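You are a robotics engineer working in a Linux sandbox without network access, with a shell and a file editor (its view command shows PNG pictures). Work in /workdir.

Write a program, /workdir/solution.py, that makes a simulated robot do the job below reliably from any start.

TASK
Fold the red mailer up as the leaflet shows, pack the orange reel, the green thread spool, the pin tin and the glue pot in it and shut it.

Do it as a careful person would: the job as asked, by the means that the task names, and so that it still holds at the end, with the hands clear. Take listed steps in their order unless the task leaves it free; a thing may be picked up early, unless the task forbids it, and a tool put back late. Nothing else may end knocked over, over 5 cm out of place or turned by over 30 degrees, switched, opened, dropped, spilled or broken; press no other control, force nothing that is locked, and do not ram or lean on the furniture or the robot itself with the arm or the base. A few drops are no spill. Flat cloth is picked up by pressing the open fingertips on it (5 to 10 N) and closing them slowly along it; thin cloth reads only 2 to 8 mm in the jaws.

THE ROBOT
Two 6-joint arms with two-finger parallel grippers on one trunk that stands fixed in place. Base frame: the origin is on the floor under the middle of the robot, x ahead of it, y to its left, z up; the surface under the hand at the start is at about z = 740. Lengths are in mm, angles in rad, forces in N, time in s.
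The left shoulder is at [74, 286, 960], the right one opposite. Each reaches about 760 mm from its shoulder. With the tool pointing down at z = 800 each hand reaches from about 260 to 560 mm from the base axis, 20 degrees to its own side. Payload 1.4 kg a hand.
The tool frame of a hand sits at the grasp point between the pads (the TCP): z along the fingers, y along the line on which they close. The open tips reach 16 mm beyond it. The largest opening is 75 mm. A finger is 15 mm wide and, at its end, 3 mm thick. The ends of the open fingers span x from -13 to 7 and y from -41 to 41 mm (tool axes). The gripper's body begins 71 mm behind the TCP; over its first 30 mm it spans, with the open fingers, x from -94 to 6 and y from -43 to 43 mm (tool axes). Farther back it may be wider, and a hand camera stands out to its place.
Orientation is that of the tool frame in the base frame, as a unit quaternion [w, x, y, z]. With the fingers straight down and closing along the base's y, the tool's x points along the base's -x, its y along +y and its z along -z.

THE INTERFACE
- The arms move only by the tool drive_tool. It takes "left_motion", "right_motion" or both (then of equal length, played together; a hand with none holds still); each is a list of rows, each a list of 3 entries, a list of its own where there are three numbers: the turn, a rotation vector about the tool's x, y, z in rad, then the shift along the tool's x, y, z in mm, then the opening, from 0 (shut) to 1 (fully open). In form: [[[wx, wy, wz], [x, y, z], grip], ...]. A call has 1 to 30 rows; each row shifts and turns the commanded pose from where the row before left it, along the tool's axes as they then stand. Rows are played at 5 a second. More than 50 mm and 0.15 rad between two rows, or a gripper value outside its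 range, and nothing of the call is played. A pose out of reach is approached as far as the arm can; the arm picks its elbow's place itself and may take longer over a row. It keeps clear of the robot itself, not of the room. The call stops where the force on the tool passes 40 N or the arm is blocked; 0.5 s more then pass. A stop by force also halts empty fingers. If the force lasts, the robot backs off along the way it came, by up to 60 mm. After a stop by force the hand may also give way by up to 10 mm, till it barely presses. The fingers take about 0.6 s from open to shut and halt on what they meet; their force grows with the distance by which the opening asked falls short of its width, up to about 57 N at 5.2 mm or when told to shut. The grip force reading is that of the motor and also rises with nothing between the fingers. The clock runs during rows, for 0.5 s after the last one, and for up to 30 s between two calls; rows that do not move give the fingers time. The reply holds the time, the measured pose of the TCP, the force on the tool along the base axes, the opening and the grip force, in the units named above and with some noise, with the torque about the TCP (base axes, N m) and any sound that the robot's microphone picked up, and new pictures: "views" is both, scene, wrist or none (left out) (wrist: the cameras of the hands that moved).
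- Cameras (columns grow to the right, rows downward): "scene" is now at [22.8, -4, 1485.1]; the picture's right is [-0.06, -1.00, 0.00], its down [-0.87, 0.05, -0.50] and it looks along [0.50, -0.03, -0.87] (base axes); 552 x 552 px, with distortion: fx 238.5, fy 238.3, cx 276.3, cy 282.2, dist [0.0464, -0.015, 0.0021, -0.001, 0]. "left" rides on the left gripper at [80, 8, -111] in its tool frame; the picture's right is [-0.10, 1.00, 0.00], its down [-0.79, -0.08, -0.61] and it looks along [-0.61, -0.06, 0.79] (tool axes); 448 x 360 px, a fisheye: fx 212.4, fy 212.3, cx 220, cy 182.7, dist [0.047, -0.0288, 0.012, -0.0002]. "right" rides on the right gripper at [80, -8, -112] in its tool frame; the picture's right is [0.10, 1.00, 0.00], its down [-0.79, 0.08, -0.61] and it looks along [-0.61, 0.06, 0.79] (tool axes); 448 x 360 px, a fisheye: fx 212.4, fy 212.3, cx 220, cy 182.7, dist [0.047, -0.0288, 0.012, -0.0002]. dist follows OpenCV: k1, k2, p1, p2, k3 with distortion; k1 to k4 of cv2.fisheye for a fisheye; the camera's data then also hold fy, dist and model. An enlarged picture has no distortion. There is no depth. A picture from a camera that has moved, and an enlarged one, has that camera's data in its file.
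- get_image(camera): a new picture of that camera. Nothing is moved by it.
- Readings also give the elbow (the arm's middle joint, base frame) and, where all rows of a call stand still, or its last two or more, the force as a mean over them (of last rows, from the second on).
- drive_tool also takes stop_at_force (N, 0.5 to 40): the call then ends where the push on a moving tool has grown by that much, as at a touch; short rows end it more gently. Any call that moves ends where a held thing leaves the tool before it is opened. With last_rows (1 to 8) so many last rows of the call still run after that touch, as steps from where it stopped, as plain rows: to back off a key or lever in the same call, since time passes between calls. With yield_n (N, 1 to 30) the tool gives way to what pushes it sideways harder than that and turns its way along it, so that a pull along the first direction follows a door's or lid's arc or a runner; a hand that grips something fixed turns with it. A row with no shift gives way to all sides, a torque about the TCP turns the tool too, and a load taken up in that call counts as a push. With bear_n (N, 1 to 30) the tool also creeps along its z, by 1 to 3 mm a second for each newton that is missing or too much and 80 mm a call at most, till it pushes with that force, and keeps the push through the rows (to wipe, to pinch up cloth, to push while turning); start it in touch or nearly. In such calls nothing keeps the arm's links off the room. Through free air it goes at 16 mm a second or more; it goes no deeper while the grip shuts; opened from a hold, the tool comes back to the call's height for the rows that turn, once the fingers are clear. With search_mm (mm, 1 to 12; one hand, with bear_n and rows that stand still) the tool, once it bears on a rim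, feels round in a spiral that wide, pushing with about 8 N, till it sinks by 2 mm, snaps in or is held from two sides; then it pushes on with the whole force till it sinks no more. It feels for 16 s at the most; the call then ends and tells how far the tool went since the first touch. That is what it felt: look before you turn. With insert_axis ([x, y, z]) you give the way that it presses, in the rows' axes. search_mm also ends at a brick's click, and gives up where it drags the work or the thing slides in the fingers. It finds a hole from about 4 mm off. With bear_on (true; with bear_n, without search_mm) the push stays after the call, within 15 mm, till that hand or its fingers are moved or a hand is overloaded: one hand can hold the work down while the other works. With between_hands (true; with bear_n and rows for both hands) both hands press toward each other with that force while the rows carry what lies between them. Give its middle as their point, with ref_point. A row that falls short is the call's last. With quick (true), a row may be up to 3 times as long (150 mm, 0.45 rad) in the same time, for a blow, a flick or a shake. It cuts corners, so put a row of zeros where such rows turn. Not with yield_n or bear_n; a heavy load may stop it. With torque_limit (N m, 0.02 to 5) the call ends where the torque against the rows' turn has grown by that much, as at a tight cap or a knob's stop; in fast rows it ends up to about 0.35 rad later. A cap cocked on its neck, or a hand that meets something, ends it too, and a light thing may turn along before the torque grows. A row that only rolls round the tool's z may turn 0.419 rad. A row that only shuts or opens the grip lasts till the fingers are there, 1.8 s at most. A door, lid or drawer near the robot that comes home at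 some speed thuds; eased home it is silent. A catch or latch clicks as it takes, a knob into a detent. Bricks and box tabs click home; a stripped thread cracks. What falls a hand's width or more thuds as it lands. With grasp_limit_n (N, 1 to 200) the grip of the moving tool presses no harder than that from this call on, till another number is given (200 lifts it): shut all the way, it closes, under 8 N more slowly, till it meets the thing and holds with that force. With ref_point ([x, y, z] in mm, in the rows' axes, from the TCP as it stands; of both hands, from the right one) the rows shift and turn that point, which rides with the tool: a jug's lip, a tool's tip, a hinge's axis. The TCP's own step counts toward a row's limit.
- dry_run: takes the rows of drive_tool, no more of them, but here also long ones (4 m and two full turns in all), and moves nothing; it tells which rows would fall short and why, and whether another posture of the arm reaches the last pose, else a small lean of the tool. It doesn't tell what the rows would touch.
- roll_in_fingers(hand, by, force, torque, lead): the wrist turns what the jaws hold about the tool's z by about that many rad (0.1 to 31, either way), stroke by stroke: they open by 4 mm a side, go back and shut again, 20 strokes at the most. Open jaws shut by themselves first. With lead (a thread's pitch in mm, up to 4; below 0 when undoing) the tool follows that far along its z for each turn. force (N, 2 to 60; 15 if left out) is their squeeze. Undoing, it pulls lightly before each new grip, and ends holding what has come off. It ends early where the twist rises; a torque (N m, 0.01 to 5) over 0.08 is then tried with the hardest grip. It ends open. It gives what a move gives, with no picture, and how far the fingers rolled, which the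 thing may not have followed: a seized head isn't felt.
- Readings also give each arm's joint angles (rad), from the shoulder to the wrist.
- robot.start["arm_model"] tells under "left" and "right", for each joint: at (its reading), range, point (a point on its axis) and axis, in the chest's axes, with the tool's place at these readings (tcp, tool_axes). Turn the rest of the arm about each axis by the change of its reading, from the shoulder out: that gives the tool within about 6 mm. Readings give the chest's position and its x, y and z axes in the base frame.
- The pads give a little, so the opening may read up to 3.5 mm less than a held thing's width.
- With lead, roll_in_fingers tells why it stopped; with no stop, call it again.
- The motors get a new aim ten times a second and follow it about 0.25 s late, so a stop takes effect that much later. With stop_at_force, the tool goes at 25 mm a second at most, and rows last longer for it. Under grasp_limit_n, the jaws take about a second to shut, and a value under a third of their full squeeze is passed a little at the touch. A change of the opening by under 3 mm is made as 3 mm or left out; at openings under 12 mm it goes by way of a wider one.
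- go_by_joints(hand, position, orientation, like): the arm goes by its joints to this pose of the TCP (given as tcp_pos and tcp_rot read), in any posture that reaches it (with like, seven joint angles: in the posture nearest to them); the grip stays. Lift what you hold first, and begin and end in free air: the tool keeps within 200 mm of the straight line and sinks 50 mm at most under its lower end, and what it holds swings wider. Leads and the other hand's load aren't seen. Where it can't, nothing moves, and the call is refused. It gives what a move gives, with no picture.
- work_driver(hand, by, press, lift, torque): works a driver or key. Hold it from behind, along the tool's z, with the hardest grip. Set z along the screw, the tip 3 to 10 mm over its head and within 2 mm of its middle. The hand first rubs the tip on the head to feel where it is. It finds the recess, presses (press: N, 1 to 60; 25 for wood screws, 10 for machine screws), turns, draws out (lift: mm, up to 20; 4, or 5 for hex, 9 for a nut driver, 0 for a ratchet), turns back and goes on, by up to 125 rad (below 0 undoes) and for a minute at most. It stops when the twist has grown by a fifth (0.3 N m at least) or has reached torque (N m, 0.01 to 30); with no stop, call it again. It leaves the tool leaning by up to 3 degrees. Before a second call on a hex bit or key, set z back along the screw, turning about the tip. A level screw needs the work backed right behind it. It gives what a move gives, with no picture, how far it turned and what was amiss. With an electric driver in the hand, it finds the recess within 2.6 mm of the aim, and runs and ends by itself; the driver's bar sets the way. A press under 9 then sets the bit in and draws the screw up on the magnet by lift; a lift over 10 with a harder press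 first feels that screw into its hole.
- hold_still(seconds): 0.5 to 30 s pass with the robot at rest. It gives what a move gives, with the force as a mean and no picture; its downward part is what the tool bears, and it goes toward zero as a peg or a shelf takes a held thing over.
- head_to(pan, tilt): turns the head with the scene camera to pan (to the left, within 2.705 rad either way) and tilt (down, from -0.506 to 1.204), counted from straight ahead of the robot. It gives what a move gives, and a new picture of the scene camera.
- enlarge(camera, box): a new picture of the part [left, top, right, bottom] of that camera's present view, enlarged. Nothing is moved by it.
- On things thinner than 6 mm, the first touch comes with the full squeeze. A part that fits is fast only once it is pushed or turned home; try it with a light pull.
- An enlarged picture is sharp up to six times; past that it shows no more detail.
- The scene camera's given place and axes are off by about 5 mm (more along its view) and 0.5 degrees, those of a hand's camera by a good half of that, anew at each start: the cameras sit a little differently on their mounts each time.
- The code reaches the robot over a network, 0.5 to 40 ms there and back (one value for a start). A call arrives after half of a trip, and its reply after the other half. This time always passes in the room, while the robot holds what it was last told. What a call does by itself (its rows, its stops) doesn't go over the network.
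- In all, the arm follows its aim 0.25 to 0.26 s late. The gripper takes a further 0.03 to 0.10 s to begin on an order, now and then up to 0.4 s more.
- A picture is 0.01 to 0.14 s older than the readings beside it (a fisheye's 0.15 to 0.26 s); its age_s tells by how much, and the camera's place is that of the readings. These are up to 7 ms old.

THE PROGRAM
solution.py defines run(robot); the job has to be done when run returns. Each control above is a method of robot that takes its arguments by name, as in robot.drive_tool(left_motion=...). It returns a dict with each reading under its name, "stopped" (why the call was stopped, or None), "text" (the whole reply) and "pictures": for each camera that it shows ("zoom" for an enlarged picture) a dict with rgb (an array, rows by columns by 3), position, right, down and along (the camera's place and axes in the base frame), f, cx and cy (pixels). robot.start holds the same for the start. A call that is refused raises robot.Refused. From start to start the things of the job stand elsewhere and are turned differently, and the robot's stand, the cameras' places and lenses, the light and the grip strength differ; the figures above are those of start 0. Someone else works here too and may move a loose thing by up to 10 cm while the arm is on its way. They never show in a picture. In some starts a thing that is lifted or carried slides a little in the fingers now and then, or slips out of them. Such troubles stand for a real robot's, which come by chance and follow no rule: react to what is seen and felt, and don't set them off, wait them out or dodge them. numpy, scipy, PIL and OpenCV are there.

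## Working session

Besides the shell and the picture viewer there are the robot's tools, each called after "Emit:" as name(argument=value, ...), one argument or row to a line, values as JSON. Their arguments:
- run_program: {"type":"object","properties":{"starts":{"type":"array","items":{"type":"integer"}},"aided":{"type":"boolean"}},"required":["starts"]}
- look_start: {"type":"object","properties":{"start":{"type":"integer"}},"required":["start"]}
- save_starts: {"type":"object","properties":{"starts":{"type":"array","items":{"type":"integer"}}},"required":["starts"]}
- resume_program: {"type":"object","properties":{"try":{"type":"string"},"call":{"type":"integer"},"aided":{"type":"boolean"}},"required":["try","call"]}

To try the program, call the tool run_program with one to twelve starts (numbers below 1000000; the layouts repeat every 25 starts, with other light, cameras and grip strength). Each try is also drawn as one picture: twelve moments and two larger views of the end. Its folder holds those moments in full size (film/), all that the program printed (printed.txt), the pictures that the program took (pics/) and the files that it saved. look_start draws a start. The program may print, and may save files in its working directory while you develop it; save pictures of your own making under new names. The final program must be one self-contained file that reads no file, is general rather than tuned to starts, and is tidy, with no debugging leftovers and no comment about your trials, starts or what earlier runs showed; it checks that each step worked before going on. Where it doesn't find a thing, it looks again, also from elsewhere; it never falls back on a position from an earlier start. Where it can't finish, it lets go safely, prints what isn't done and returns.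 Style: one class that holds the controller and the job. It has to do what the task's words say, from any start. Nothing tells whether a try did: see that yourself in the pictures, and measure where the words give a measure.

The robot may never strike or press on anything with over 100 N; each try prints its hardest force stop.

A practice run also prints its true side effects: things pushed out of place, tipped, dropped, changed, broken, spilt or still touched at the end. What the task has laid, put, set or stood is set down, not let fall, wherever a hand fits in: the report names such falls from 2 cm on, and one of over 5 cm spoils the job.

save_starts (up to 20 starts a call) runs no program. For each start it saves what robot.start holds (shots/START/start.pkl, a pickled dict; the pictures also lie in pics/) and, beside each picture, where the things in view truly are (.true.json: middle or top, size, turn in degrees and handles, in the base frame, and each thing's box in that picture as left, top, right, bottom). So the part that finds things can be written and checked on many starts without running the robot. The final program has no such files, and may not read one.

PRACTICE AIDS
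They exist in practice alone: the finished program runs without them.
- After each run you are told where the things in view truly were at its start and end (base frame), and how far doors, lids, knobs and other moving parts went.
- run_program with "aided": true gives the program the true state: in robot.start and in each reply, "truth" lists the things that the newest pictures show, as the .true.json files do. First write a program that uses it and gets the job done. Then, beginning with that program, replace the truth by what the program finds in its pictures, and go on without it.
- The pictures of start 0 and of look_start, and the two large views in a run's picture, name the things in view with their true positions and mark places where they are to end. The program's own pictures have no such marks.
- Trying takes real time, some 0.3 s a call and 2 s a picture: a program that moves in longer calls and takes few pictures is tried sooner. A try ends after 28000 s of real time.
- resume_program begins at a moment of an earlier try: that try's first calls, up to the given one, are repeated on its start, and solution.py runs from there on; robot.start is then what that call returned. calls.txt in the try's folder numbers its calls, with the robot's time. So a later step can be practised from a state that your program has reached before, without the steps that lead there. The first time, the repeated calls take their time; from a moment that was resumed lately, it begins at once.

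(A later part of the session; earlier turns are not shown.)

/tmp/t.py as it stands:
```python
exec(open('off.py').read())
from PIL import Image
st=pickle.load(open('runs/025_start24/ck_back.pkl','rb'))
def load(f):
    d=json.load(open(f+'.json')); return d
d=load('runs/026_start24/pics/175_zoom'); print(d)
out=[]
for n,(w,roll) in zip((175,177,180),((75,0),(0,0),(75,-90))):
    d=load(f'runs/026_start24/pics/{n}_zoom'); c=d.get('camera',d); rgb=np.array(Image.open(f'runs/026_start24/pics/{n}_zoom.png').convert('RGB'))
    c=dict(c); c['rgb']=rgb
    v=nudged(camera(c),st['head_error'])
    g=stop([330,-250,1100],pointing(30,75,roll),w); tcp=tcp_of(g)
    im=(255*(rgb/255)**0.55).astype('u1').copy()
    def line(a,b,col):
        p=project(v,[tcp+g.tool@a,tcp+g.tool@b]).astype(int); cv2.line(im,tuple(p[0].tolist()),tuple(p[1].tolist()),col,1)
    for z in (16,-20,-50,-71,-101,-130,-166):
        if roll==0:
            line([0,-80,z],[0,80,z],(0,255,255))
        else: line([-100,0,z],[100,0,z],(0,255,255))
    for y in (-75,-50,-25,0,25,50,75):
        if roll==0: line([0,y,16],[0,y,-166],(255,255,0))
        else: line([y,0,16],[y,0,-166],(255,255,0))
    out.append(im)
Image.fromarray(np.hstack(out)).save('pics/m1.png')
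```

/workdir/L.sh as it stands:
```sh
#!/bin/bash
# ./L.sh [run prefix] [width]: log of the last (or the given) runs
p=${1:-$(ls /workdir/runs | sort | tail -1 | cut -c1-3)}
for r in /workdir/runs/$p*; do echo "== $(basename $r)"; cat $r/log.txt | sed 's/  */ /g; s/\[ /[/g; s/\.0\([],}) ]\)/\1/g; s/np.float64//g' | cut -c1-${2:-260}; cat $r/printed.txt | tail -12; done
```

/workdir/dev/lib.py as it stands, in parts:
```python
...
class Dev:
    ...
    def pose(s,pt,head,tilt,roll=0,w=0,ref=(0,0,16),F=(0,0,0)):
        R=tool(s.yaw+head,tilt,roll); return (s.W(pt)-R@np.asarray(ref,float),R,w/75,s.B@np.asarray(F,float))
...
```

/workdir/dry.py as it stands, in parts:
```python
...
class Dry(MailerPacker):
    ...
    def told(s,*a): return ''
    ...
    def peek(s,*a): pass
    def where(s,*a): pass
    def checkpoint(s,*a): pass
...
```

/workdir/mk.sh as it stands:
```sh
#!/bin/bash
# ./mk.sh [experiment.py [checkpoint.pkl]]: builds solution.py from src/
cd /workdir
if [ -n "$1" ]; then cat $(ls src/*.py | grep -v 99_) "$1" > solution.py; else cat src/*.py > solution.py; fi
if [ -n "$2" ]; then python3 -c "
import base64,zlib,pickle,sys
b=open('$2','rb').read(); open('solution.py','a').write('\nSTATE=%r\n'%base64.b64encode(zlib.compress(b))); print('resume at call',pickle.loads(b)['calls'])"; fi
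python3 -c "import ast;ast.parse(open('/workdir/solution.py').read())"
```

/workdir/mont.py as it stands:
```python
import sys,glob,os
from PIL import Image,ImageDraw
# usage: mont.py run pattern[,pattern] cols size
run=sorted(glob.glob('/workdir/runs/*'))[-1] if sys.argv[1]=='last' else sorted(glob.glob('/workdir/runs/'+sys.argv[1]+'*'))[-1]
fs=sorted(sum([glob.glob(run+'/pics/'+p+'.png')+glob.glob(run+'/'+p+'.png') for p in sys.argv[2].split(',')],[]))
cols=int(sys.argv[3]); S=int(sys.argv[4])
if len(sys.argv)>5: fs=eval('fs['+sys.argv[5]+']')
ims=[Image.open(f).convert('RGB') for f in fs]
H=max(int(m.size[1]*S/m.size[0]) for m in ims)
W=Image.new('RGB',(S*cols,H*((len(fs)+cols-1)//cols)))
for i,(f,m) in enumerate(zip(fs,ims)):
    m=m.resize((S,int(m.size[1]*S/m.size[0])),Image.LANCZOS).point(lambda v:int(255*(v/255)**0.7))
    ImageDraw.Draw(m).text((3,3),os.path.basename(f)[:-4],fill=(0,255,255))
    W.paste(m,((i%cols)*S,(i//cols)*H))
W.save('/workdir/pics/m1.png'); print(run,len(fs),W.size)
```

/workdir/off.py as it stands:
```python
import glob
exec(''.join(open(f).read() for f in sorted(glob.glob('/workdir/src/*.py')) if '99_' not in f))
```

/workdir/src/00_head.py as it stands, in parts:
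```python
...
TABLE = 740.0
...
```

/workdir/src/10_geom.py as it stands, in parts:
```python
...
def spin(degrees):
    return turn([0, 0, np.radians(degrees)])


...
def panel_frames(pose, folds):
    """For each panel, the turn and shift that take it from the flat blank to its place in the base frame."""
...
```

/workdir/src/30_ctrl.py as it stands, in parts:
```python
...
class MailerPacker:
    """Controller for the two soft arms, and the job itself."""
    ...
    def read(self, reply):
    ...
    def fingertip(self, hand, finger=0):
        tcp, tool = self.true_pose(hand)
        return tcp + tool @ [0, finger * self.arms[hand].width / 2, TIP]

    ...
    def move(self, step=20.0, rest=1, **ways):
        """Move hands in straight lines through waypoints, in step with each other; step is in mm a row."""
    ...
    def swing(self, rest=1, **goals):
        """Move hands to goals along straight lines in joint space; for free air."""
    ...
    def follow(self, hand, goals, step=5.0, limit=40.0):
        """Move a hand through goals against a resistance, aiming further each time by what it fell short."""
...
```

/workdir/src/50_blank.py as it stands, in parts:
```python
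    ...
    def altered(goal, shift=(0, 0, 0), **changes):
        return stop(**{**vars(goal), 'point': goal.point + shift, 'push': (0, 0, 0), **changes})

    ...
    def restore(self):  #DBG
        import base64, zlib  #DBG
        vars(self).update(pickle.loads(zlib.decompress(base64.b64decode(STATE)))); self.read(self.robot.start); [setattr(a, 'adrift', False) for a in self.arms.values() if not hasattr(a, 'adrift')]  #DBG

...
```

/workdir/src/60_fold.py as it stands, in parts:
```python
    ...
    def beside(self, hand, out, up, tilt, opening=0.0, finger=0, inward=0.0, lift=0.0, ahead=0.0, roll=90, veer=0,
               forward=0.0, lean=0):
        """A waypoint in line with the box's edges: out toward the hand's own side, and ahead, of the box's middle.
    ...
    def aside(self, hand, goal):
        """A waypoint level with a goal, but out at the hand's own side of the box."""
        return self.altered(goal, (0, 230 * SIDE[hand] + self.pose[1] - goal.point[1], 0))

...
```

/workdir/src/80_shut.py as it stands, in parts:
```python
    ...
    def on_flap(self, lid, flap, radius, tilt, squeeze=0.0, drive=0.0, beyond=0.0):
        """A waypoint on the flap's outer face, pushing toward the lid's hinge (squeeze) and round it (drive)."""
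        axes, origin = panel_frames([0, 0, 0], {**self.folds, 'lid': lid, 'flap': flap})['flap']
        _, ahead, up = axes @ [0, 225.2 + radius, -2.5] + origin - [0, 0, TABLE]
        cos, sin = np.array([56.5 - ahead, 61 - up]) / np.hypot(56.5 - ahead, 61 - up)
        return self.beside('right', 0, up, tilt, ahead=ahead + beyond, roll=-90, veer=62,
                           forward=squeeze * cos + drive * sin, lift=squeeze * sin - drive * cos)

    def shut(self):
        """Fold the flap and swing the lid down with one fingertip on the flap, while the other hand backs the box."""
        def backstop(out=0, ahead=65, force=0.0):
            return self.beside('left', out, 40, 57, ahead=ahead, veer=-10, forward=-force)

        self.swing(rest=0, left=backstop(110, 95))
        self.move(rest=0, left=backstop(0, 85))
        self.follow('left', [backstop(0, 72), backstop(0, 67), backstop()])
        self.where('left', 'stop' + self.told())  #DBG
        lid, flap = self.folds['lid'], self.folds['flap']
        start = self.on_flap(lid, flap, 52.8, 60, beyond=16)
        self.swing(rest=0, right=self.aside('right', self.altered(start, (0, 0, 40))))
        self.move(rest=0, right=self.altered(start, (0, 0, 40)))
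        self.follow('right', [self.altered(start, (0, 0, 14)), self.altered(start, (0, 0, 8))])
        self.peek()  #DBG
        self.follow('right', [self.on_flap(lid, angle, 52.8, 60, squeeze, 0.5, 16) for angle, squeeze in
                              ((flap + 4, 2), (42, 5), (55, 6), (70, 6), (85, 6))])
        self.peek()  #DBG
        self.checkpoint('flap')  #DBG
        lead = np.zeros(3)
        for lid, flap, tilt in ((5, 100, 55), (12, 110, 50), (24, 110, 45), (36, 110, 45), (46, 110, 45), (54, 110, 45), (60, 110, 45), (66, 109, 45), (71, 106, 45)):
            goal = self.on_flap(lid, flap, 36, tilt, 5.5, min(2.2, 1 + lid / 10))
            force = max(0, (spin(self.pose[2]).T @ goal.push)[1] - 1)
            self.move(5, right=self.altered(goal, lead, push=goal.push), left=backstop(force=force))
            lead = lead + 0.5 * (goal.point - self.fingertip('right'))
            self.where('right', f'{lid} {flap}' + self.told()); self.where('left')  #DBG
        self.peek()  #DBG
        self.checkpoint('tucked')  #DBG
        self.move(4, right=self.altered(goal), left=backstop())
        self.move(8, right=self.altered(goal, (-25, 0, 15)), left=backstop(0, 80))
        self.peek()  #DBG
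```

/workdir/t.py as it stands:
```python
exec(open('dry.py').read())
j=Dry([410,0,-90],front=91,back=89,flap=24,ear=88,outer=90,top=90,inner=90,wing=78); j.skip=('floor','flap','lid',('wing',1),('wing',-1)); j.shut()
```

```bash
cd /workdir && ./L.sh "" 170 | sed 's/| true .410, -2. -90//'
```

```text
== 055_start24
#401 hold l [-35.5 2.2 1.6] e [-5.5 -7.8 -1.4] F [0.9 -3.6 25.1] w 0 dq [8 -133 -69 -137 100 1]
#402 survey [410. -2.5 -89.9] {} 135 0.71  t0 
#405 follow [-0.9 -1.8 -1.1] lead [0. 0. 0.]  t0 
#406 follow [-0.4 -0.7 -1.5] lead [0.5 0.9 0.6]  t0 rliw=6 li=3
#407 follow [3. -0.4 0.4] lead [0.6 1.3 1.3]  t0 rliw=23 li=3
#408 follow [0.8 1.1 -1.1] lead [-0.9 1.5 1.1]  t0 rliw=47 li=3
#409 follow [1.6 4.7 1.1] lead [-1.3 0.9 1.7]  t0 rliw=68 li=3
#410 follow [0.8 3.6 1.8] lead [-2.1 -1.5 1.1]  t0 rliw=99 li=3
#411 follow [-4.5 1.3 7. ] lead [-2.5 -3.3 0.2]  t0 rliw=123 li=-2
#412 follow [-2.7 -2.8 1.3] lead [-0.2 -3.9 -3.3]  t0 rliw=131 li=-2
#413 follow [0.7 1.1 1.9] lead [1.1 -2.5 -4. ]  t0 rliw=140 li=-4
#414 follow [1.3 2.4 2. ] lead [0.8 -3. -4.9]  t0 rliw=154 li=-5
#415 follow [2.6 0.6 -1.7] lead [0.1 -4.2 -5.9]  t0 rliw=165 li=-5
#416 follow [-0.5 0.7 -0.2] lead [-1.2 -4.5 -5. ]  t0 rliw=172 li=-6
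#416 wing r [48.7 55.2 99.8] e [0.7 5.2 4.9] F [4.3 -8. 2.1] w 0.0
#417  t0 rliw=172 li=-6
#419 left t0 li=-2 r [519.9 -122.1 189.6] e [2.6 -1. -0.4] F [0.2 -0.3 -3.1] w 74.6
#424 survey [410.2 -1.6 -89.5] {('wing', 1): 96, 'lid': 0, 'flap': 28} 188 0.78 | true [410, -1] -90 t0 
#429 hold r [36.3 2.8 1.2] e [6.3 -7.2 -1.8] F [-0.3 -0.6 26.8] w 0 dq [5 -134 -71 -147 100 4]
#430 survey [410.3 -1.2 -89.5] {} 164 0.84 | true [410, -1] -90 t0 rliw=91 li=-2
#433 follow [0.7 -1. 0.3] lead [0. 0. 0.] | true [410, -1] -90 t0 rliw=91
#434 follow [-1. -1. -0.2] lead [-0.3 0.5 -0.1] | true [410, -1] -90 t0 leliw=8 rliw=91
#435 follow [-2.7 0.1 0.3] lead [0.2 1. -0. ] | true [410, -1] -90 t0 leliw=25 rliw=91
#436 follow [-0.7 1.6 -0.4] lead [1.5 0.9 -0.2] | true [410, -1] -90 t0 leliw=48 rliw=91
#437 follow [-1.7 3.4 -0.1] lead [1.9 0.1 -0. ] | true [410, -1] -90 t0 leliw=71 li=3
#438 follow [-1. 2.3 1.1] lead [2.8 -1.5 0. ] | true [410, -1] -90 t0 leliw=99 li=3
#439 follow [2.2 -2.6 2.6] lead [3.3 -2.7 -0.5] | true [410, -1] -90 t0 leliw=119
#440 follow [3.8 -1.5 0.9] lead [2.1 -1.4 -1.8] | true [410, -1] -90 t0 leliw=133
#441 follow [1. 1.5 0.6] lead [0.2 -0.6 -2.2] | true [410, -1] -90 t0 leliw=143 li=-4
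#442 follow [-1.8 2.2 -0.4] lead [-0.2 -1.4 -2.6] | true [410, -1] -90 t0 leliw=155 li=-5
#443 follow [-0.6 3. 2.7] lead [0.7 -2.5 -2.4] | true [410, -1] -90 t0 leliw=170 li=-5
#444 follow [-2.2 -0.9 -2.5] lead [0.9 -4. -3.7] | true [410, -1] -90 t0 leliw=170 li=-5
#444 wing l [-51.4 53.7 97.5] e [-3.1 3.1 1.2] F [-4.2 -7. 1.4] w 0.0
#445 | true [410, -1] -90 t0 leliw=170 li=-5
#447 left| true [410, -1] -90 t0 rliw=91 li=-2 l [-522.9 -115.9 189.3] e [-0.5 -0.6 -0.7] F [0.1 -0.1 -3.8] w 75.0
#452 survey [410.5 -1.7 -89.6] {('wing', -1): 96, 'lid': 0, 'flap': 28} 172 0.74  t0 
#452 == checkpoint wings
```

```bash
cd /workdir && python3 - <<'E'
s=open('src/80_shut.py').read()
a=s.index("        lid, flap = self.folds['lid'], self.folds['flap']")
s=s[:a]+'''        lid, flap = self.folds['lid'], self.folds['flap']
        start = self.on_flap(lid, flap, 52.8, 55, beyond=13)
        self.swing(rest=0, right=self.aside('right', self.altered(start, (0, 0, 40))))
        self.move(rest=0, right=self.altered(start, (0, 0, 40)))
        self.follow('right', [self.altered(start, (0, 0, 14)), self.altered(start, (0, 0, 8))])
        for angle, squeeze, drive in ((flap + 2, 2, 0.3), (42, 4, 0.8), (55, 4.5, 1), (70, 4.5, 1.2), (85, 4.5, 1.2)):
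            self.move(4, right=self.on_flap(lid + (angle - flap) / 12, angle, 52.8, 55, squeeze, drive, 13))
            self.where('right', f'{angle:.0f}' + self.told())  #DBG
        self.peek()  #DBG
        self.checkpoint('flap')  #DBG
        lead = np.zeros(3)
        for lid, flap, tilt in ((8, 100, 52), (14, 108, 48), (24, 108, 45), (36, 108, 45), (46, 108, 45), (54, 108, 45), (60, 108, 45), (66, 108, 45), (71, 106, 45)):
            goal = self.on_flap(lid, flap, 39, tilt, 5, min(2.2, 1 + lid / 10))
            force = max(0, (spin(self.pose[2]).T @ goal.push)[1] - 1)
            self.move(5, right=self.altered(goal, lead, push=goal.push), left=backstop(force=force))
            lead = np.clip(lead + 0.5 * (goal.point - self.fingertip('right')), -12, 12)
            self.where('right', f'{lid} {flap}' + self.told()); self.where('left')  #DBG
        self.peek()  #DBG
        self.checkpoint('tucked')  #DBG
        self.move(4, right=self.altered(goal), left=backstop())
        self.move(8, right=self.altered(goal, (-25, 0, 15)), left=backstop(0, 80))
        self.peek()  #DBG
'''
s=s.replace("left=backstop(110, 95))","left=backstop(90, 90))")
open('src/80_shut.py','w').write(s)
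E
cat > ex/p1.py <<'E'

def run(robot):
    j=MailerPacker(robot); j.restore()
    try:
        j.mute=('ear','wall'); j.shut(); j.checkpoint('shut')
    except Setback as e: j.peek()
E
./mk.sh ex/p1.py runs/055_start24/ck_wings.pkl
```

```text
resume at call 452
```

Emit:
resume_program(
  try="055_start24",
  call=452,
  aided=true,
)

```text
start 24: the program ran to its end; ended at 917 s after 28 calls; force stops 0; side effects: kit box lid is still touched; kit box flap is still touched; picture: runs/056_start24/film.png
truly, at the start (base frame, mm): red mailer middle [441.0, -41.0, 741.0], turned -75.0 degrees; orange reel middle [335.0, 239.0, 748.0], turned -17.0 degrees; red mailer inside top [445.0, -40.0, 743.0], turned -75.0 degrees; green thread spool middle [521.0, 208.0, 753.0], turned -32.0 degrees; pin tin middle [342.0, -353.0, 748.0], turned -68.0 degrees; glue pot middle [505.0, -315.0, 753.0], turned -179.0 degrees; red mailer left inner wall middle [391.0, 140.0, 741.0], turned to 0.0 degrees (shut 90.0, open 0.0); leaflet middle [750.0, 379.0, 873.0], turned -99.0 degrees; red mailer right front ear middle [390.0, -174.0, 741.0], turned to -0.0 degrees (shut 90.0, open 0.0); red mailer left wall top middle [400.0, 109.0, 741.0], turned to 0.0 degrees (shut 90.0, open 0.0); red mailer right inner wall middle [491.0, -223.0, 741.0], turned to 0.0 degrees (shut 90.0, open 0.0)
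truly, at the end (base frame, mm): red mailer middle [394.0, -1.0, 743.0], turned -90.0 degrees; orange reel middle [326.0, 247.0, 748.0], turned -13.0 degrees; green thread spool middle [519.0, 210.0, 753.0], turned -49.0 degrees; glue pot middle [503.0, -289.0, 753.0], turned -179.0 degrees; red mailer tuck flap middle [315.0, -1.0, 806.0], turned to 31.4 degrees (shut 90.0, open 0.0); red mailer back wall middle [449.0, -1.0, 775.0], turned to 91.3 degrees (shut 90.0, open 0.0); red mailer front wall middle [337.0, -1.0, 771.0], turned to 90.2 degrees (shut 90.0, open 0.0); red mailer lid middle [393.0, -1.0, 810.0], turned to 80.1 degrees (shut 90.0, open 0.0); red mailer right lid wing middle [390.0, -83.0, 789.0], turned to 90.8 degrees (shut 90.0, open 0.0); red mailer right front ear middle [362.0, -91.0, 770.0], turned to 89.5 degrees (shut 90.0, open 0.0); red mailer right wall top middle [392.0, -91.0, 802.0], turned to 91.9 degrees (shut 90.0, open 0.0); red mailer left lid wing middle [390.0, 80.0, 789.0], turned to 91.3 degrees (shut 90.0, open 0.0); red mailer left front ear middle [362.0, 89.0, 770.0], turned to 89.5 degrees (shut 90.0, open 0.0); red mailer left wall top middle [393.0, 89.0, 802.0], turned to 92.6 degrees (shut 90.0, open 0.0); red mailer right inner wall middle [393.0, -87.0, 773.0], turned to 87.4 degrees (shut 90.0, open 0.0); red mailer left inner wall middle [394.0, 85.0, 773.0], turned to 86.7 degrees (shut 90.0, open 0.0)
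truly, parts that move: red mailer left inner wall turns from 90 (shut) to 0 (open) degrees: 0 at the start, 0 to 86.7 on the way, 86.7 at the end; red mailer right front ear turns from 90 (shut) to 0 (open) degrees: -0 at the start, -0 to 89.5 on the way, 89.5 at the end; red mailer left wall top turns from 90 (shut) to 0 (open) degrees: 0 at the start, 0 to 92.9 on the way, 92.6 at the end; red mailer right inner wall turns from 90 (shut) to 0 (open) degrees: 0 at the start, 0 to 87.4 on the way, 87.4 at the end; red mailer left outer wall turns from 90 (shut) to 0 (open) degrees: 89.5 at the start, 89.5 to 89.5 on the way, 89.5 at the end; red mailer left lid wing turns from 90 (shut) to 0 (open) degrees: 0.1 at the start, 0.1 to 169.8 on the way, 91.3 at the end; red mailer front wall turns from 90 (shut) to 0 (open) degrees: 90.3 at the start, 90.2 to 90.3 on the way, 90.2 at the end; red mailer lid turns from 90 (shut) to 0 (open) degrees: -0.1 at the start, -5.8 to 86.8 on the way, 80.1 at the end
```

```bash
cd /workdir && ./L.sh "" 170;  python3 mont.py last '*_zoom' 3 420 '-3:'
```

```text
== 056_start24
#455 follow [-2.9 1.4 -0.9] lead [0. 0. 0.] | true [410, -2] -90 t0 li=-2 leliw=92 rliw=91
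#456 follow [0.4 -0.3 -0.5] lead [1.4 -0.7 0.4] | true [410, -2] -90 t0 li=-2 leliw=92 rliw=91
#457 follow [0.1 0.8 -1.1] lead [1.2 -0.5 0.7] | true [410, -2] -90 t0 li=-2 leliw=92 rliw=91
#457 stop| true [410, -2] -90 t0 li=-2 leliw=92 rliw=91 l [0.1 65.8 38.9] e [-1.1 1.3 -1.8] F [0.5 13.2 -4.4] w 0.0
#460 follow [1. -0.4 2.3] lead [0. 0. 0.] | true [410, -2] -90 t0 tfl=24 li=-2 leliw=92 rliw=91
#461 follow [1.6 -0.5 1.4] lead [-0.5 0.2 -1.2] | true [410, -2] -90 t0 tfl=24 li=-2 leliw=92 rliw=91
#462 30| true [410, -2] -90 t1 tfl=31 li=-2 leliw=92 rliw=91 r [3.9 53.2 216.7] e [3.9 -1.5 -1.9] F [0.6 -0. 5.8] w 0.0
#463 42| true [410, -2] -90 t3 tfl=53 leliw=92 rliw=91 r [4.2 38. 203.6] e [4.2 -4.5 -9.1] F [-3.5 3.3 3.7] w 0 dq [-2 -1 -23 -41 11 -19]
#464 55| true [410, -1] -90 t3 tfl=66 li=2 leliw=92 rliw=91 r [4. 25.9 192.1] e [4. -5.2 -11.8] F [-3.5 3.4 3.6] w 0 dq [-3 -2 -23 -46 1 -23]
#465 70| true [410, -2] -90 t0 tfl=59 li=9 leliw=92 rliw=91 r [4.3 15.9 183.2] e [4.3 -5. -7.9] F [0.8 -0.4 7.2] w 0 dq [-2 -44 -26 -38 2 -16]
#466 85| true [410, -2] -90 t0 tfl=57 li=12 leliw=92 rliw=91 r [4.3 14.5 177.2] e [4.3 -0.1 0.7] F [0.1 -0.3 8.6] w 0.0
#467 | true [410, -2] -90 t0 tfl=57 li=12 leliw=92 rliw=91
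#467 == checkpoint flap
#468 8 100| true [411, -2] -90 t0 tfl=48 li=21 leliw=92 rliw=91 r [1.9 11.5 168. ] e [1.9 2.9 5.4] F [4.4 -3.2 5.5] w 0.0
#468 l [1. 66.1 40.3] e [1. 1.1 0.3] F [-1.3 -8.5 2.2] w 0.0
#469 14 108| true [412, -2] -90 t0 tfl=32 li=42 rliw=91 leliw=92 r [1.4 -8.7 140.8] e [2.4 -7.3 -8.2] F [5.5 -4.8 4.5] w 0 dq [4 -44 7 -82 38 -17]
#469 l [0.6 66.4 39.7] e [0.6 1.4 -0.3] F [-1.2 -7.7 2.2] w 0.0
#470 24 108| true [410, -3] -90 t0 tfl=32 li=48 leliw=92 rliw=91 r [2.6 -18. 132.3] e [4.2 -6.1 -10.7] F [5. -2. 2.6] w 0 dq [0 -36 11 -63 21 -15]
#470 l [0.3 63.8 38.8] e [0.3 -1.2 -1.2] F [-0.4 -8.6 2.7] w 0.0
#471 36 108| true [410, -4] -90 t0 tfl=32 li=53 leliw=92 rliw=91 r [3.2 -24.6 125.6] e [6.2 0.7 -4.4] F [-0.7 1.7 5.9] w 0.0
#471 l [0.1 63.1 38.3] e [0.1 -1.9 -1.7] F [-0.6 -3.2 2.6] w 0.0
#472 46 108| true [406, -5] -89 t0 tfl=32 li=60 rliw=91 leliw=91 r [4.5 -30.9 113.2] e [9.1 6.5 0.7] F [0.5 -0. 4.7] w 0 dq [-9 -35 -19 -2 -1 -16]
#472 l [-0.8 59.6 37.2] e [-0.8 -5.4 -2.8] F [-1.3 0.4 1.2] w 0.0
#473 54 108| true [404, -4] -89 t0 tfl=32 li=67 rliw=91 leliw=91 r [3.1 -37.7 100. ] e [9.9 9.4 4.7] F [1. 0.7 5.5] w 0 dq [-6 -34 -21 15 9 -16]
#473 l [-0.2 56.8 36.4] e [-0.2 -8.2 -3.6] F [-1. 0.2 1.3] w 0.0
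#474 60 108| true [401, -3] -90 t0 tfl=32 li=74 rliw=91 leliw=91 r [0.4 -41.2 88.1] e [8.7 12.1 7.4] F [-0.2 0.9 5. ] w 0 dq [-6 -31 -18 11 9 -14]
#474 l [0.1 54.2 34.9] e [0.1 -10.8 -5.1] F [-1.5 -3.8 1.5] w 0 dq [-10 -21 -4 -26 3 4]
#475 66 108| true [400, -2] -90 t0 tfl=32 li=82 rliw=91 leliw=91 r [0.5 -44.2 76. ] e [9. 14. 9.6] F [0.6 0.7 5. ] w 0 dq [-11 -35 -11 12 -2 -18]
#475 l [-0.1 53.6 35.5] e [-0.1 -11.4 -4.5] F [-1.2 -5.3 2.7] w 0 dq [-11 -22 -8 -24 5 4]
#476 71 106| true [399, -1] -90 t0 tfl=32 li=87 leliw=91 rliw=91 r [-2.6 -46.6 68.4] e [6.2 15.8 13.9] F [1. 0.6 4.7] w 0 dq [-5 -35 -16 18 6 -16]
#476 l [-0.8 51.3 34.8] e [-0.8 -13.7 -5.2] F [-0.7 -6.8 2.3] w 0 dq [-12 -20 -8 -15 6 4]
#477 | true [399, -1] -90 t0 tfl=32 li=87 leliw=91 rliw=91
#477 == checkpoint tucked
#480 | true [394, -1] -90 t2 tfl=31 li=80 rliw=91 leliw=91
#480 == checkpoint shut
/workdir/runs/056_start24 3 (1260, 420)
```

View /workdir/pics/m1.png

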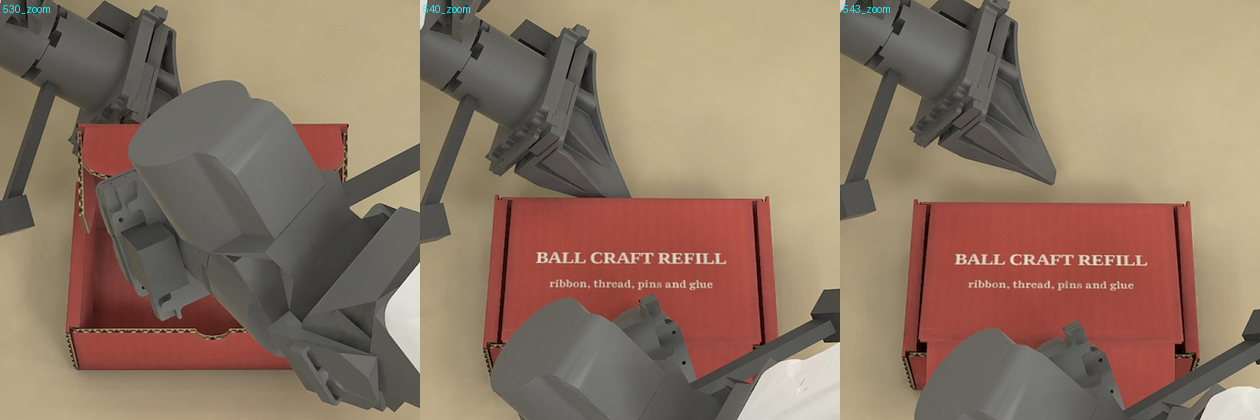

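```bash
cd /workdir && cat > src/80_shut.py <<'E'

    # ---------------------------------------------------------------- shutting

    def on_flap(self, lid, flap, radius, tilt, press=0.0, along=0.0, beyond=0.0):
        """A waypoint on the flap's outer face, pushing square to it (press) and toward its crease (along)."""
        axes, origin = panel_frames([0, 0, 0], {**self.folds, 'lid': lid, 'flap': flap})['flap']
        _, ahead, up = axes @ [0, 225.2 + radius, -2.5] + origin - [0, 0, TABLE]
        _, forward, lift = axes @ [0, -along, press]
        return self.beside('right', 0, up, tilt, ahead=ahead + beyond, roll=-90, veer=62, forward=forward, lift=lift)

    def shut(self):
        """Fold the flap and swing the lid down with one fingertip on the flap, while the other hand backs the box."""
        def backstop(out=0, ahead=65, force=0.0):
            return self.beside('left', out, 40, 57, ahead=ahead, veer=-10, forward=-force)

        self.swing(rest=0, left=backstop(90, 90))
        self.move(rest=0, left=backstop(0, 85))
        self.follow('left', [backstop(0, 72), backstop(0, 67), backstop()])
        self.where('left', 'stop' + self.told())  #DBG
        lid, flap = self.folds['lid'], self.folds['flap']
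        start = self.on_flap(lid, flap, 52.8, 58, beyond=12)
        self.swing(rest=0, right=self.aside('right', self.altered(start, (0, 0, 40))))
        self.move(rest=0, right=self.altered(start, (0, 0, 40)))
        self.follow('right', [self.altered(start, (0, 0, 14)), self.altered(start, (0, 0, 8))])
        for lid, flap, press in ((lid, flap + 2, 2), (3, 42, 3.5), (8, 52, 3.5), (16, 54, 3.2)):
            self.move(4, right=self.altered(self.on_flap(lid, flap, 52.8, 58, beyond=12), push=(0, 0, -press)))
            self.where('right', f'{lid:.0f} {flap:.0f}' + self.told())  #DBG
        lead = np.zeros(3)
        for lid, flap, press, along in ((28, 50, 2.6, 0.3), (45, 45, 2.2, 0), (62, 44, 2.2, 0), (78, 44, 2.2, 0), (84, 55, 3.8, 0.5), (82, 68, 4.8, 1), (76, 82, 5, 1),
                                        (68, 91, 5, 1), (60, 97, 5, 0.5), (59, 108, 5, 0), (66, 108, 5, -0.8), (72, 105, 4.5, -1)):
            goal = self.on_flap(lid, flap, 38, 50, press, along)
            force = max(0, (spin(self.pose[2]).T @ goal.push)[1] - 2.5)
            self.move(5, right=self.altered(goal, lead, push=goal.push), left=backstop(force=force))
            lead = np.clip(lead + 0.5 * (goal.point - self.fingertip('right')), -12, 12)
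            self.where('right', f'{lid} {flap}' + self.told()); self.where('left')  #DBG
        self.peek()  #DBG
        self.checkpoint('tucked')  #DBG
        self.move(4, right=self.altered(goal), left=backstop())
        self.move(8, right=self.altered(goal, (-20, 0, 20)), left=backstop(0, 80))
        self.peek()  #DBG
E
./mk.sh ex/p1.py runs/055_start24/ck_wings.pkl
```

```text
resume at call 452
```

Emit:
resume_program(
  try="055_start24",
  call=452,
  aided=true,
)

```text
start 24: the program ran to its end; ended at 923 s after 29 calls; force stops 0; side effects: kit box flap is still touched; picture: runs/057_start24/film.png
truly, at the start (base frame, mm): red mailer middle [441.0, -41.0, 741.0], turned -75.0 degrees; orange reel middle [335.0, 239.0, 748.0], turned -17.0 degrees; red mailer inside top [445.0, -40.0, 743.0], turned -75.0 degrees; green thread spool middle [521.0, 208.0, 753.0], turned -32.0 degrees; pin tin middle [342.0, -353.0, 748.0], turned -68.0 degrees; glue pot middle [505.0, -315.0, 753.0], turned -179.0 degrees; red mailer left inner wall middle [391.0, 140.0, 741.0], turned to 0.0 degrees (shut 90.0, open 0.0); leaflet middle [750.0, 379.0, 873.0], turned -99.0 degrees; red mailer right front ear middle [390.0, -174.0, 741.0], turned to -0.0 degrees (shut 90.0, open 0.0); red mailer left wall top middle [400.0, 109.0, 741.0], turned to 0.0 degrees (shut 90.0, open 0.0); red mailer right inner wall middle [491.0, -223.0, 741.0], turned to 0.0 degrees (shut 90.0, open 0.0)
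truly, at the end (base frame, mm): red mailer middle [411.0, 1.0, 742.0], turned -87.0 degrees; orange reel middle [326.0, 247.0, 748.0], turned -13.0 degrees; green thread spool middle [519.0, 210.0, 753.0], turned -49.0 degrees; glue pot middle [503.0, -289.0, 753.0], turned -179.0 degrees; red mailer tuck flap middle [334.0, -2.0, 816.0], turned to 29.4 degrees (shut 90.0, open 0.0); red mailer back wall middle [467.0, 4.0, 771.0], turned to 91.3 degrees (shut 90.0, open 0.0); red mailer front wall middle [355.0, -1.0, 771.0], turned to 90.7 degrees (shut 90.0, open 0.0); red mailer lid middle [412.0, 2.0, 812.0], turned to 76.5 degrees (shut 90.0, open 0.0); red mailer left lid wing middle [403.0, 83.0, 791.0], turned to 91.4 degrees (shut 90.0, open 0.0); red mailer left inner wall middle [407.0, 88.0, 771.0], turned to 86.6 degrees (shut 90.0, open 0.0); red mailer right lid wing middle [411.0, -80.0, 791.0], turned to 90.9 degrees (shut 90.0, open 0.0); red mailer left wall top middle [406.0, 92.0, 800.0], turned to 92.7 degrees (shut 90.0, open 0.0); red mailer right front ear middle [384.0, -90.0, 769.0], turned to 89.5 degrees (shut 90.0, open 0.0); red mailer left outer wall middle [406.0, 95.0, 771.0], turned to 89.5 degrees (shut 90.0, open 0.0); red mailer right wall top middle [415.0, -89.0, 800.0], turned to 92.0 degrees (shut 90.0, open 0.0); red mailer left front ear middle [375.0, 90.0, 769.0], turned to 89.5 degrees (shut 90.0, open 0.0)
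truly, parts that move: red mailer left inner wall turns from 90 (shut) to 0 (open) degrees: 0 at the start, 0 to 86.6 on the way, 86.6 at the end; red mailer right front ear turns from 90 (shut) to 0 (open) degrees: -0 at the start, -0 to 89.5 on the way, 89.5 at the end; red mailer left wall top turns from 90 (shut) to 0 (open) degrees: 0 at the start, 0 to 92.8 on the way, 92.7 at the end; red mailer right inner wall turns from 90 (shut) to 0 (open) degrees: 0 at the start, 0 to 87.3 on the way, 87.3 at the end; red mailer left outer wall turns from 90 (shut) to 0 (open) degrees: 89.5 at the start, 89.5 to 89.5 on the way, 89.5 at the end; red mailer left lid wing turns from 90 (shut) to 0 (open) degrees: 91.5 at the start, 91.4 to 91.5 on the way, 91.4 at the end; red mailer back wall turns from 90 (shut) to 0 (open) degrees: 89.3 at the start, 89.3 to 91.3 on the way, 91.3 at the end; red mailer lid turns from 90 (shut) to 0 (open) degrees: -1.6 at the start, -1.7 to 87.1 on the way, 76.5 at the end
```

```bash
cd /workdir && ./L.sh "" 170 | sed 's/[lr]e*liw=9[012]//g; s/dq.*//';  python3 mont.py last '*_zoom' 3 420 '-2:'
```

```text
== 057_start24
#455 follow [-2.7 2.9 0.7] lead [0. 0. 0.] | true [410, -2] -90 t0 li=-2  
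#456 follow [-0. -0.5 -1.8] lead [1.4 -1.4 -0.4] | true [410, -2] -90 t0 li=-2  
#457 follow [-0.3 0.6 -0.7] lead [1.4 -1.2 0.5] | true [410, -2] -90 t0 li=-2  
#457 stop| true [410, -2] -90 t0 li=-2   l [-0.3 65.6 39.3] e [-1.7 1.8 -1.2] F [0.5 12.8 -4.4] w 0.0
#460 follow [1.3 -0. 2.2] lead [0. 0. 0.] | true [410, -2] -90 t0 tfl=24 li=-2  
#461 follow [1.4 -0.2 0.7] lead [-0.6 0. -1.1] | true [410, -2] -90 t0 tfl=24 li=-2  
#462 -0 30| true [410, -2] -90 t1 tfl=29 li=-2   r [2.9 53.3 218.3] e [2.9 -0.9 -0.4] F [0.8 -0.2 6.1] w 0.0
#463 3 42| true [410, -1] -90 t2 tfl=49   r [3.6 33.2 206. ] e [3.6 -2.4 -5.5] F [-3.3 3.6 1.7] w 0.0
#464 8 52| true [410, -1] -90 t0 tfl=60 li=4   r [3.3 14.8 195. ] e [3.3 -1.6 -5.9] F [-3.4 3.4 3.1] w 0.0
#465 16 54| true [410, -1] -90 t0 tfl=58 li=12   r [2.8 -5.6 182.9] e [2.8 -2.3 -7.5] F [-4. 3.7 1.7] w 0.0
#466 28 50| true [410, -1] -90 t0 tfl=57 li=23   r [2.3 -26.2 171.1] e [2.3 -0.9 -1.1] F [1.8 1.4 -1.4] w 0.0
#466 l [1. 64. 37.4] e [1. -1. -2.6] F [0.1 -9.4 2. ] w 0.0
#467 45 45| true [410, -1] -90 t0 tfl=52 li=40   r [1.4 -54.2 145.8] e [2.6 -0.8 -0.8] F [0.6 0.4 5.9] w 0.0
#467 l [0.2 64.9 37.6] e [0.2 -0.1 -2.4] F [0.6 -10.4 1.9] w 0.0
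#468 62 44| true [411, -1] -90 t0 tfl=46 li=59   r [1.1 -75.5 109. ] e [2.9 -2.1 -1.8] F [0.1 -0.3 5.5] w 0.0
#468 l [0.1 64.7 37.1] e [0.1 -0.3 -2.9] F [-0.9 -10.3 2.1] w 0.0
#469 78 44| true [412, -1] -89 t0 tfl=44 li=77   r [0.4 -83.6 69.3] e [2.8 -2.5 -3.7] F [0.1 0.4 5.4] w 0.0
#469 l [-0.7 66. 37.2] e [-0.7 1. -2.8] F [0.3 -10. 2.4] w 0.0
#470 84 55| true [413, 0] -89 t0 tfl=45 li=86   r [0.9 -79.6 47.1] e [3.5 -2.9 -6.3] F [4.5 -5.3 5.2] w 0.0
#470 l [-2. 66.9 37. ] e [-2. 1.9 -3. ] F [0.5 1.3 1.7] w 0.0
#471 82 68| true [417, 1] -87 t0 tfl=48 li=86   r [1.3 -71.9 47.8] e [4.3 -1.7 -6.2] F [4.7 -7.7 5. ] w 0.0
#471 l [-3.6 68.4 36.5] e [-3.6 3.4 -3.5] F [1. 3.9 1.7] w 0.0
#472 76 82| true [419, 2] -87 t0 tfl=48 li=85   r [0.6 -63. 57.9] e [4.3 0.7 -5.2] F [0.5 -5.1 -5.4] w 0.0
#472 l [-4.5 69.8 36.1] e [-4.5 4.8 -3.9] F [-0.5 -4.7 1.8] w 0.0
#473 68 91| true [418, 3] -87 t0 tfl=34 li=79   r [-4.9 -52.3 81.5] e [-0.9 6.9 4.4] F [0.1 -2.9 -3.8] w 0.0
#473 l [-5.3 68.9 35.5] e [-5.3 3.9 -4.5] F [-0.4 -5.1 2.3] w 0.0
#474 60 97| true [414, 2] -87 t0 tfl=31 li=74   r [-3.2 -48.3 92.6] e [-1.7 8.7 6.2] F [0.2 -1.5 -4.6] w 0 
#474 l [-6.5 65.1 35.8] e [-6.5 0.1 -4.2] F [-1. -5.5 2.2] w 0.0
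#475 59 108| true [413, 2] -87 t0 tfl=31 li=73   r [-1.3 -40.4 93.7] e [-1.4 12.4 11.9] F [3.1 -3.4 3.8] w 0 
#475 l [-6.5 64.9 35.8] e [-6.5 -0.1 -4.2] F [-2.8 -1.3 1.3] w 0.0
#476 66 108| true [412, 1] -87 t0 tfl=31 li=81   r [2.8 -42.9 79.1] e [2.1 15.3 14.8] F [-0.3 0.7 4.6] w 0 
#476 l [-5.8 63.7 35.9] e [-5.8 -1.3 -4.1] F [-0.4 -2.6 1.7] w 0.0
#477 72 105| true [411, 1] -87 t0 tfl=30 li=87   r [2.3 -46.7 68. ] e [3. 16.9 18.4] F [0.1 1.5 5.2] w 0 
#477 l [-6.2 62.7 35.9] e [-6.2 -2.3 -4.1] F [-1.3 -9.7 4. ] w 0.0
#478 | true [411, 1] -87 t0 tfl=30 li=87  
#478 == checkpoint tucked
#481 | true [411, 1] -87 t0 tfl=29 li=76  
#481 == checkpoint shut
/workdir/runs/057_start24 2 (1260, 420)
```

```bash
cd /workdir && cat > src/80_shut.py <<'E'

    # ---------------------------------------------------------------- shutting

    def on_flap(self, lid, flap, radius, tilt, press=0.0, along=0.0, beyond=0.0, opening=60):
        """A waypoint on the flap's outer face, pushing square to it (press) and toward its crease (along)."""
        axes, origin = panel_frames([0, 0, 0], {**self.folds, 'lid': lid, 'flap': flap})['flap']
        _, ahead, up = axes @ [0, 225.2 + radius, -2] + origin - [0, 0, TABLE]
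        _, forward, lift = axes @ [0, -along, press]
        return self.beside('right', 0, up, tilt, opening, -1, ahead=ahead + beyond, roll=-90, veer=62,
                           forward=forward, lift=lift)

    def shut(self):
        """Fold the flap and swing the lid down with one fingertip on the flap, while the other hand backs the box."""
        def backstop(out=0, ahead=65, force=0.0):
            return self.beside('left', out, 40, 57, ahead=ahead, veer=-10, forward=-force)

        self.swing(rest=0, left=backstop(90, 90))
        self.move(rest=0, left=backstop(0, 85))
        self.follow('left', [backstop(0, 72), backstop(0, 67), backstop()])
        self.where('left', 'stop' + self.told())  #DBG
        lid, flap = self.folds['lid'], self.folds['flap']
        start = self.on_flap(lid, flap, 52.8, 80, beyond=13)
        self.swing(rest=0, right=self.aside('right', self.altered(start, (0, 0, 40))))
        self.move(rest=0, right=self.altered(start, (0, 0, 40)))
        self.follow('right', [self.altered(start, (0, 0, 14)), self.altered(start, (0, 0, 8))])
        for lid, flap, press in ((lid, flap + 2, 2), (0, 42, 3.5), (1, 58, 3.5), (2, 74, 3.5), (3, 88, 3.8)):
            self.move(4, right=self.altered(self.on_flap(lid, flap, 52.8, 80, beyond=13), push=(press / 8, 0, -press)))
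            self.where('right', f'{lid:.0f} {flap:.0f}' + self.told())  #DBG
        lead, shift = np.zeros(3), np.zeros(3)
        for lid, flap, tilt, along in ((10, 97, 72, -0.5), (22, 98, 60, -1), (35, 99, 48, -1), (46, 102, 38, -1.3), (54, 108, 35, -1.8), (60, 110, 35, -2.1), (66, 109, 35, -2.1), (72, 106, 35, -2.1)):
            goal = self.on_flap(lid, flap, 38, tilt, 4.8, along)
            force = max(0, (spin(self.pose[2]).T @ goal.push)[1] - 1.2)
            self.move(5, right=self.altered(goal, lead + shift, push=goal.push), left=backstop(force=force))
            shift = (self.fingertip('left') - backstop().point) * [1, 0, 0]
            lead = np.clip(lead + 0.5 * (goal.point + shift - self.fingertip('right', self.arms['right'].goal.finger)), -12, 12)
            self.where('right', f'{lid} {flap}' + self.told()); self.where('left')  #DBG
        self.peek()  #DBG
        self.checkpoint('tucked')  #DBG
        self.move(4, right=self.altered(goal), left=backstop())
        self.move(8, right=self.altered(goal, (-20, 0, 20)), left=backstop(0, 80))
        self.peek()  #DBG
E
python3 t.py; ./mk.sh ex/p1.py runs/055_start24/ck_wings.pkl
```

```text
shut 1104 move  {l.finger/back: 4}
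shut 1104 move  {l.finger/back: 2}
shut 1118 move  {l.finger/back: 2}
shut 1118 move  {l.finger/back: 2}
shut 1118 move  {l.finger/back: 2}
shut 1118 move  {l.finger/back: 2}
shut 1118 move  {l.finger/back: 2}
shut 1118 move  {l.finger/back: 2}
shut 1118 move  {l.finger/back: 2}
shut 1118 move  {l.finger/back: 2}
shut 1124 move  {l.finger/back: 2}
shut 1125 move  {l.finger/back: 6}
resume at call 452
```

Emit:
resume_program(
  try="055_start24",
  call=452,
  aided=true,
)

```text
start 24: the program ran to its end; ended at 919 s after 27 calls; force stops 0; side effects: none; picture: runs/058_start24/film.png
truly, at the start (base frame, mm): red mailer middle [441.0, -41.0, 741.0], turned -75.0 degrees; orange reel middle [335.0, 239.0, 748.0], turned -17.0 degrees; red mailer inside top [445.0, -40.0, 743.0], turned -75.0 degrees; green thread spool middle [521.0, 208.0, 753.0], turned -32.0 degrees; pin tin middle [342.0, -353.0, 748.0], turned -68.0 degrees; glue pot middle [505.0, -315.0, 753.0], turned -179.0 degrees; red mailer left inner wall middle [391.0, 140.0, 741.0], turned to 0.0 degrees (shut 90.0, open 0.0); leaflet middle [750.0, 379.0, 873.0], turned -99.0 degrees; red mailer right front ear middle [390.0, -174.0, 741.0], turned to -0.0 degrees (shut 90.0, open 0.0); red mailer left wall top middle [400.0, 109.0, 741.0], turned to 0.0 degrees (shut 90.0, open 0.0); red mailer right inner wall middle [491.0, -223.0, 741.0], turned to 0.0 degrees (shut 90.0, open 0.0)
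truly, at the end (base frame, mm): red mailer middle [402.0, 4.0, 741.0], turned -92.0 degrees; orange reel middle [326.0, 247.0, 748.0], turned -13.0 degrees; red mailer inside top [406.0, 4.0, 743.0], turned -92.0 degrees; green thread spool middle [519.0, 210.0, 753.0], turned -49.0 degrees; glue pot middle [503.0, -289.0, 753.0], turned -179.0 degrees; red mailer back wall middle [458.0, 2.0, 771.0], turned to 90.8 degrees (shut 90.0, open 0.0); red mailer front wall middle [345.0, 6.0, 771.0], turned to 90.2 degrees (shut 90.0, open 0.0); red mailer lid middle [454.0, 2.0, 855.0], turned to 3.0 degrees (shut 90.0, open 0.0); red mailer tuck flap middle [425.0, 3.0, 916.0], turned to 73.5 degrees (shut 90.0, open 0.0); red mailer right wall top middle [398.0, -86.0, 800.0], turned to 92.0 degrees (shut 90.0, open 0.0); red mailer right lid wing middle [429.0, -79.0, 855.0], turned to 90.9 degrees (shut 90.0, open 0.0); red mailer left wall top middle [405.0, 94.0, 800.0], turned to 92.7 degrees (shut 90.0, open 0.0); red mailer left lid wing middle [435.0, 84.0, 855.0], turned to 91.4 degrees (shut 90.0, open 0.0); red mailer left inner wall middle [405.0, 91.0, 771.0], turned to 86.6 degrees (shut 90.0, open 0.0); red mailer left outer wall middle [405.0, 98.0, 771.0], turned to 89.5 degrees (shut 90.0, open 0.0); red mailer left front ear middle [374.0, 95.0, 770.0], turned to 89.5 degrees (shut 90.0, open 0.0)
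truly, parts that move: red mailer left inner wall turns from 90 (shut) to 0 (open) degrees: 0 at the start, 0 to 86.6 on the way, 86.6 at the end; red mailer right front ear turns from 90 (shut) to 0 (open) degrees: -0 at the start, -0 to -0 on the way, -0 at the end; red mailer left wall top turns from 90 (shut) to 0 (open) degrees: 0 at the start, 0 to 92.8 on the way, 92.7 at the end; red mailer right inner wall turns from 90 (shut) to 0 (open) degrees: 0 at the start, 0 to 87.3 on the way, 87.3 at the end; red mailer left outer wall turns from 90 (shut) to 0 (open) degrees: 89.5 at the start, 89.5 to 89.5 on the way, 89.5 at the end; red mailer left lid wing turns from 90 (shut) to 0 (open) degrees: 91.5 at the start, 91.4 to 91.5 on the way, 91.4 at the end; red mailer back wall turns from 90 (shut) to 0 (open) degrees: 89.3 at the start, 89.3 to 91.3 on the way, 90.8 at the end; red mailer lid turns from 90 (shut) to 0 (open) degrees: -1.6 at the start, -1.6 to 16.7 on the way, 3 at the end
```

```bash
cd /workdir && ./L.sh "" 170 | sed 's/[lr]e*liw=9[012]//g; s/dq.*//' | tail -n +8;  python3 mont.py last '*_zoom' 3 420 '-2:'
```

```text
#463 -0 30| true [410, -2] -90 t2 tfl=32 li=-2   r [0.1 54.3 221.7] e [0.1 -0.4 3.2] F [0.6 -0. 5.4] w 59.4
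#464 0 42| true [410, -2] -90 t2 tfl=46   r [0.5 43.2 212.4] e [0.5 -0.9 -0.3] F [-2.6 3.9 2.3] w 59.4
#465 1 58| true [410, -2] -90 t2 tfl=59   r [-0.1 30.6 203.6] e [-0.1 -0.5 1.7] F [0.6 -0.8 7. ] w 59.4
#466 2 74| true [410, -2] -90 t2 tfl=81 li=3   r [0. 19.1 183.6] e [0. -2.7 -4.5] F [1. -0.3 7.1] w 59.4
#467 3 88| true [410, -2] -90 t1 tfl=92 li=3   r [0.3 14. 172.8] e [0.3 -2.9 -1.8] F [-0.3 0.3 7.3] w 59.4
#468 10 97| true [410, -2] -90 t0 tfl=109 li=8   r [1. 4.8 156.2] e [1. -1. -6.4] F [-0.9 -1.1 -0.8] w 59.4
#468 l [1.2 65.1 37.2] e [1.2 0.1 -2.8] F [-0.6 -9.1 1.9] w 0.0
#469 22 98| true [410, -2] -90 t0 tfl=108 li=17   r [1.3 -15.1 143.9] e [1.8 -1.8 -8.1] F [-0.8 1.7 -1. ] w 59.4
#469 l [0.2 65.2 37.2] e [0.2 0.2 -2.8] F [1.4 -3.2 1.8] w 0.0
#470 35 99| true [410, -2] -89 t1 tfl=88 li=2   r [3.6 -30.2 130.1] e [4.8 -0.1 -5.3] F [3.3 -2. 2.7] w 59.7
#470 l [0.8 63.8 37.2] e [0.8 -1.2 -2.8] F [0.4 -1.3 2.1] w 0.0
#471 46 102| true [408, 3] -91 t0 tfl=109 li=2   r [2.8 -36.3 118. ] e [5.8 6.6 2.6] F [6.1 -5.6 1.8] w 59.7 
#471 l [-0.2 61.2 36.7] e [-0.2 -3.8 -3.3] F [-1.1 -5.8 1.8] w 0.0
#472 54 108| true [408, 3] -91 t0 tfl=127 li=8   r [0.9 -40.5 103.3] e [5.3 11.8 8.3] F [6.1 -3.8 4.5] w 59.8 
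#472 l [-0. 60.3 36.7] e [-0. -4.7 -3.3] F [-0.6 -6.3 1.8] w 0.0
#473 60 110| true [407, 4] -92 t0 tfl=135 li=7   r [-1.6 -40.4 91.5] e [3.3 18.6 12.6] F [0.4 -0.3 4.9] w 59.7 
#473 l [-0.5 59. 35.6] e [-0.5 -6. -4.4] F [0.5 -6.7 1.3] w 0.0
#474 66 109| true [402, 4] -92 t0 li=3 tfl=74   r [5.7 -50.5 67. ] e [9.8 15.3 3.7] F [-0.7 0.6 3.8] w 59.5 
#474 l [-1.9 54.7 36. ] e [-1.9 -10.3 -4. ] F [-1.2 -6.3 2.3] w 0 
#475 72 106| true [402, 4] -92 t0 li=3 tfl=74   r [-0.3 -57. 60.8] e [6.7 15.6 6.1] F [0.3 1.1 4.2] w 59.5 
#475 l [-1.1 54.1 36. ] e [-1.1 -10.9 -4. ] F [-0.7 -7.6 1.4] w 0 
#476 | true [402, 4] -92 t0 li=3 tfl=74  
#476 == checkpoint tucked
#479 | true [402, 4] -92 t0 li=3 tfl=74  
#479 == checkpoint shut
/workdir/runs/058_start24 2 (1260, 420)
```

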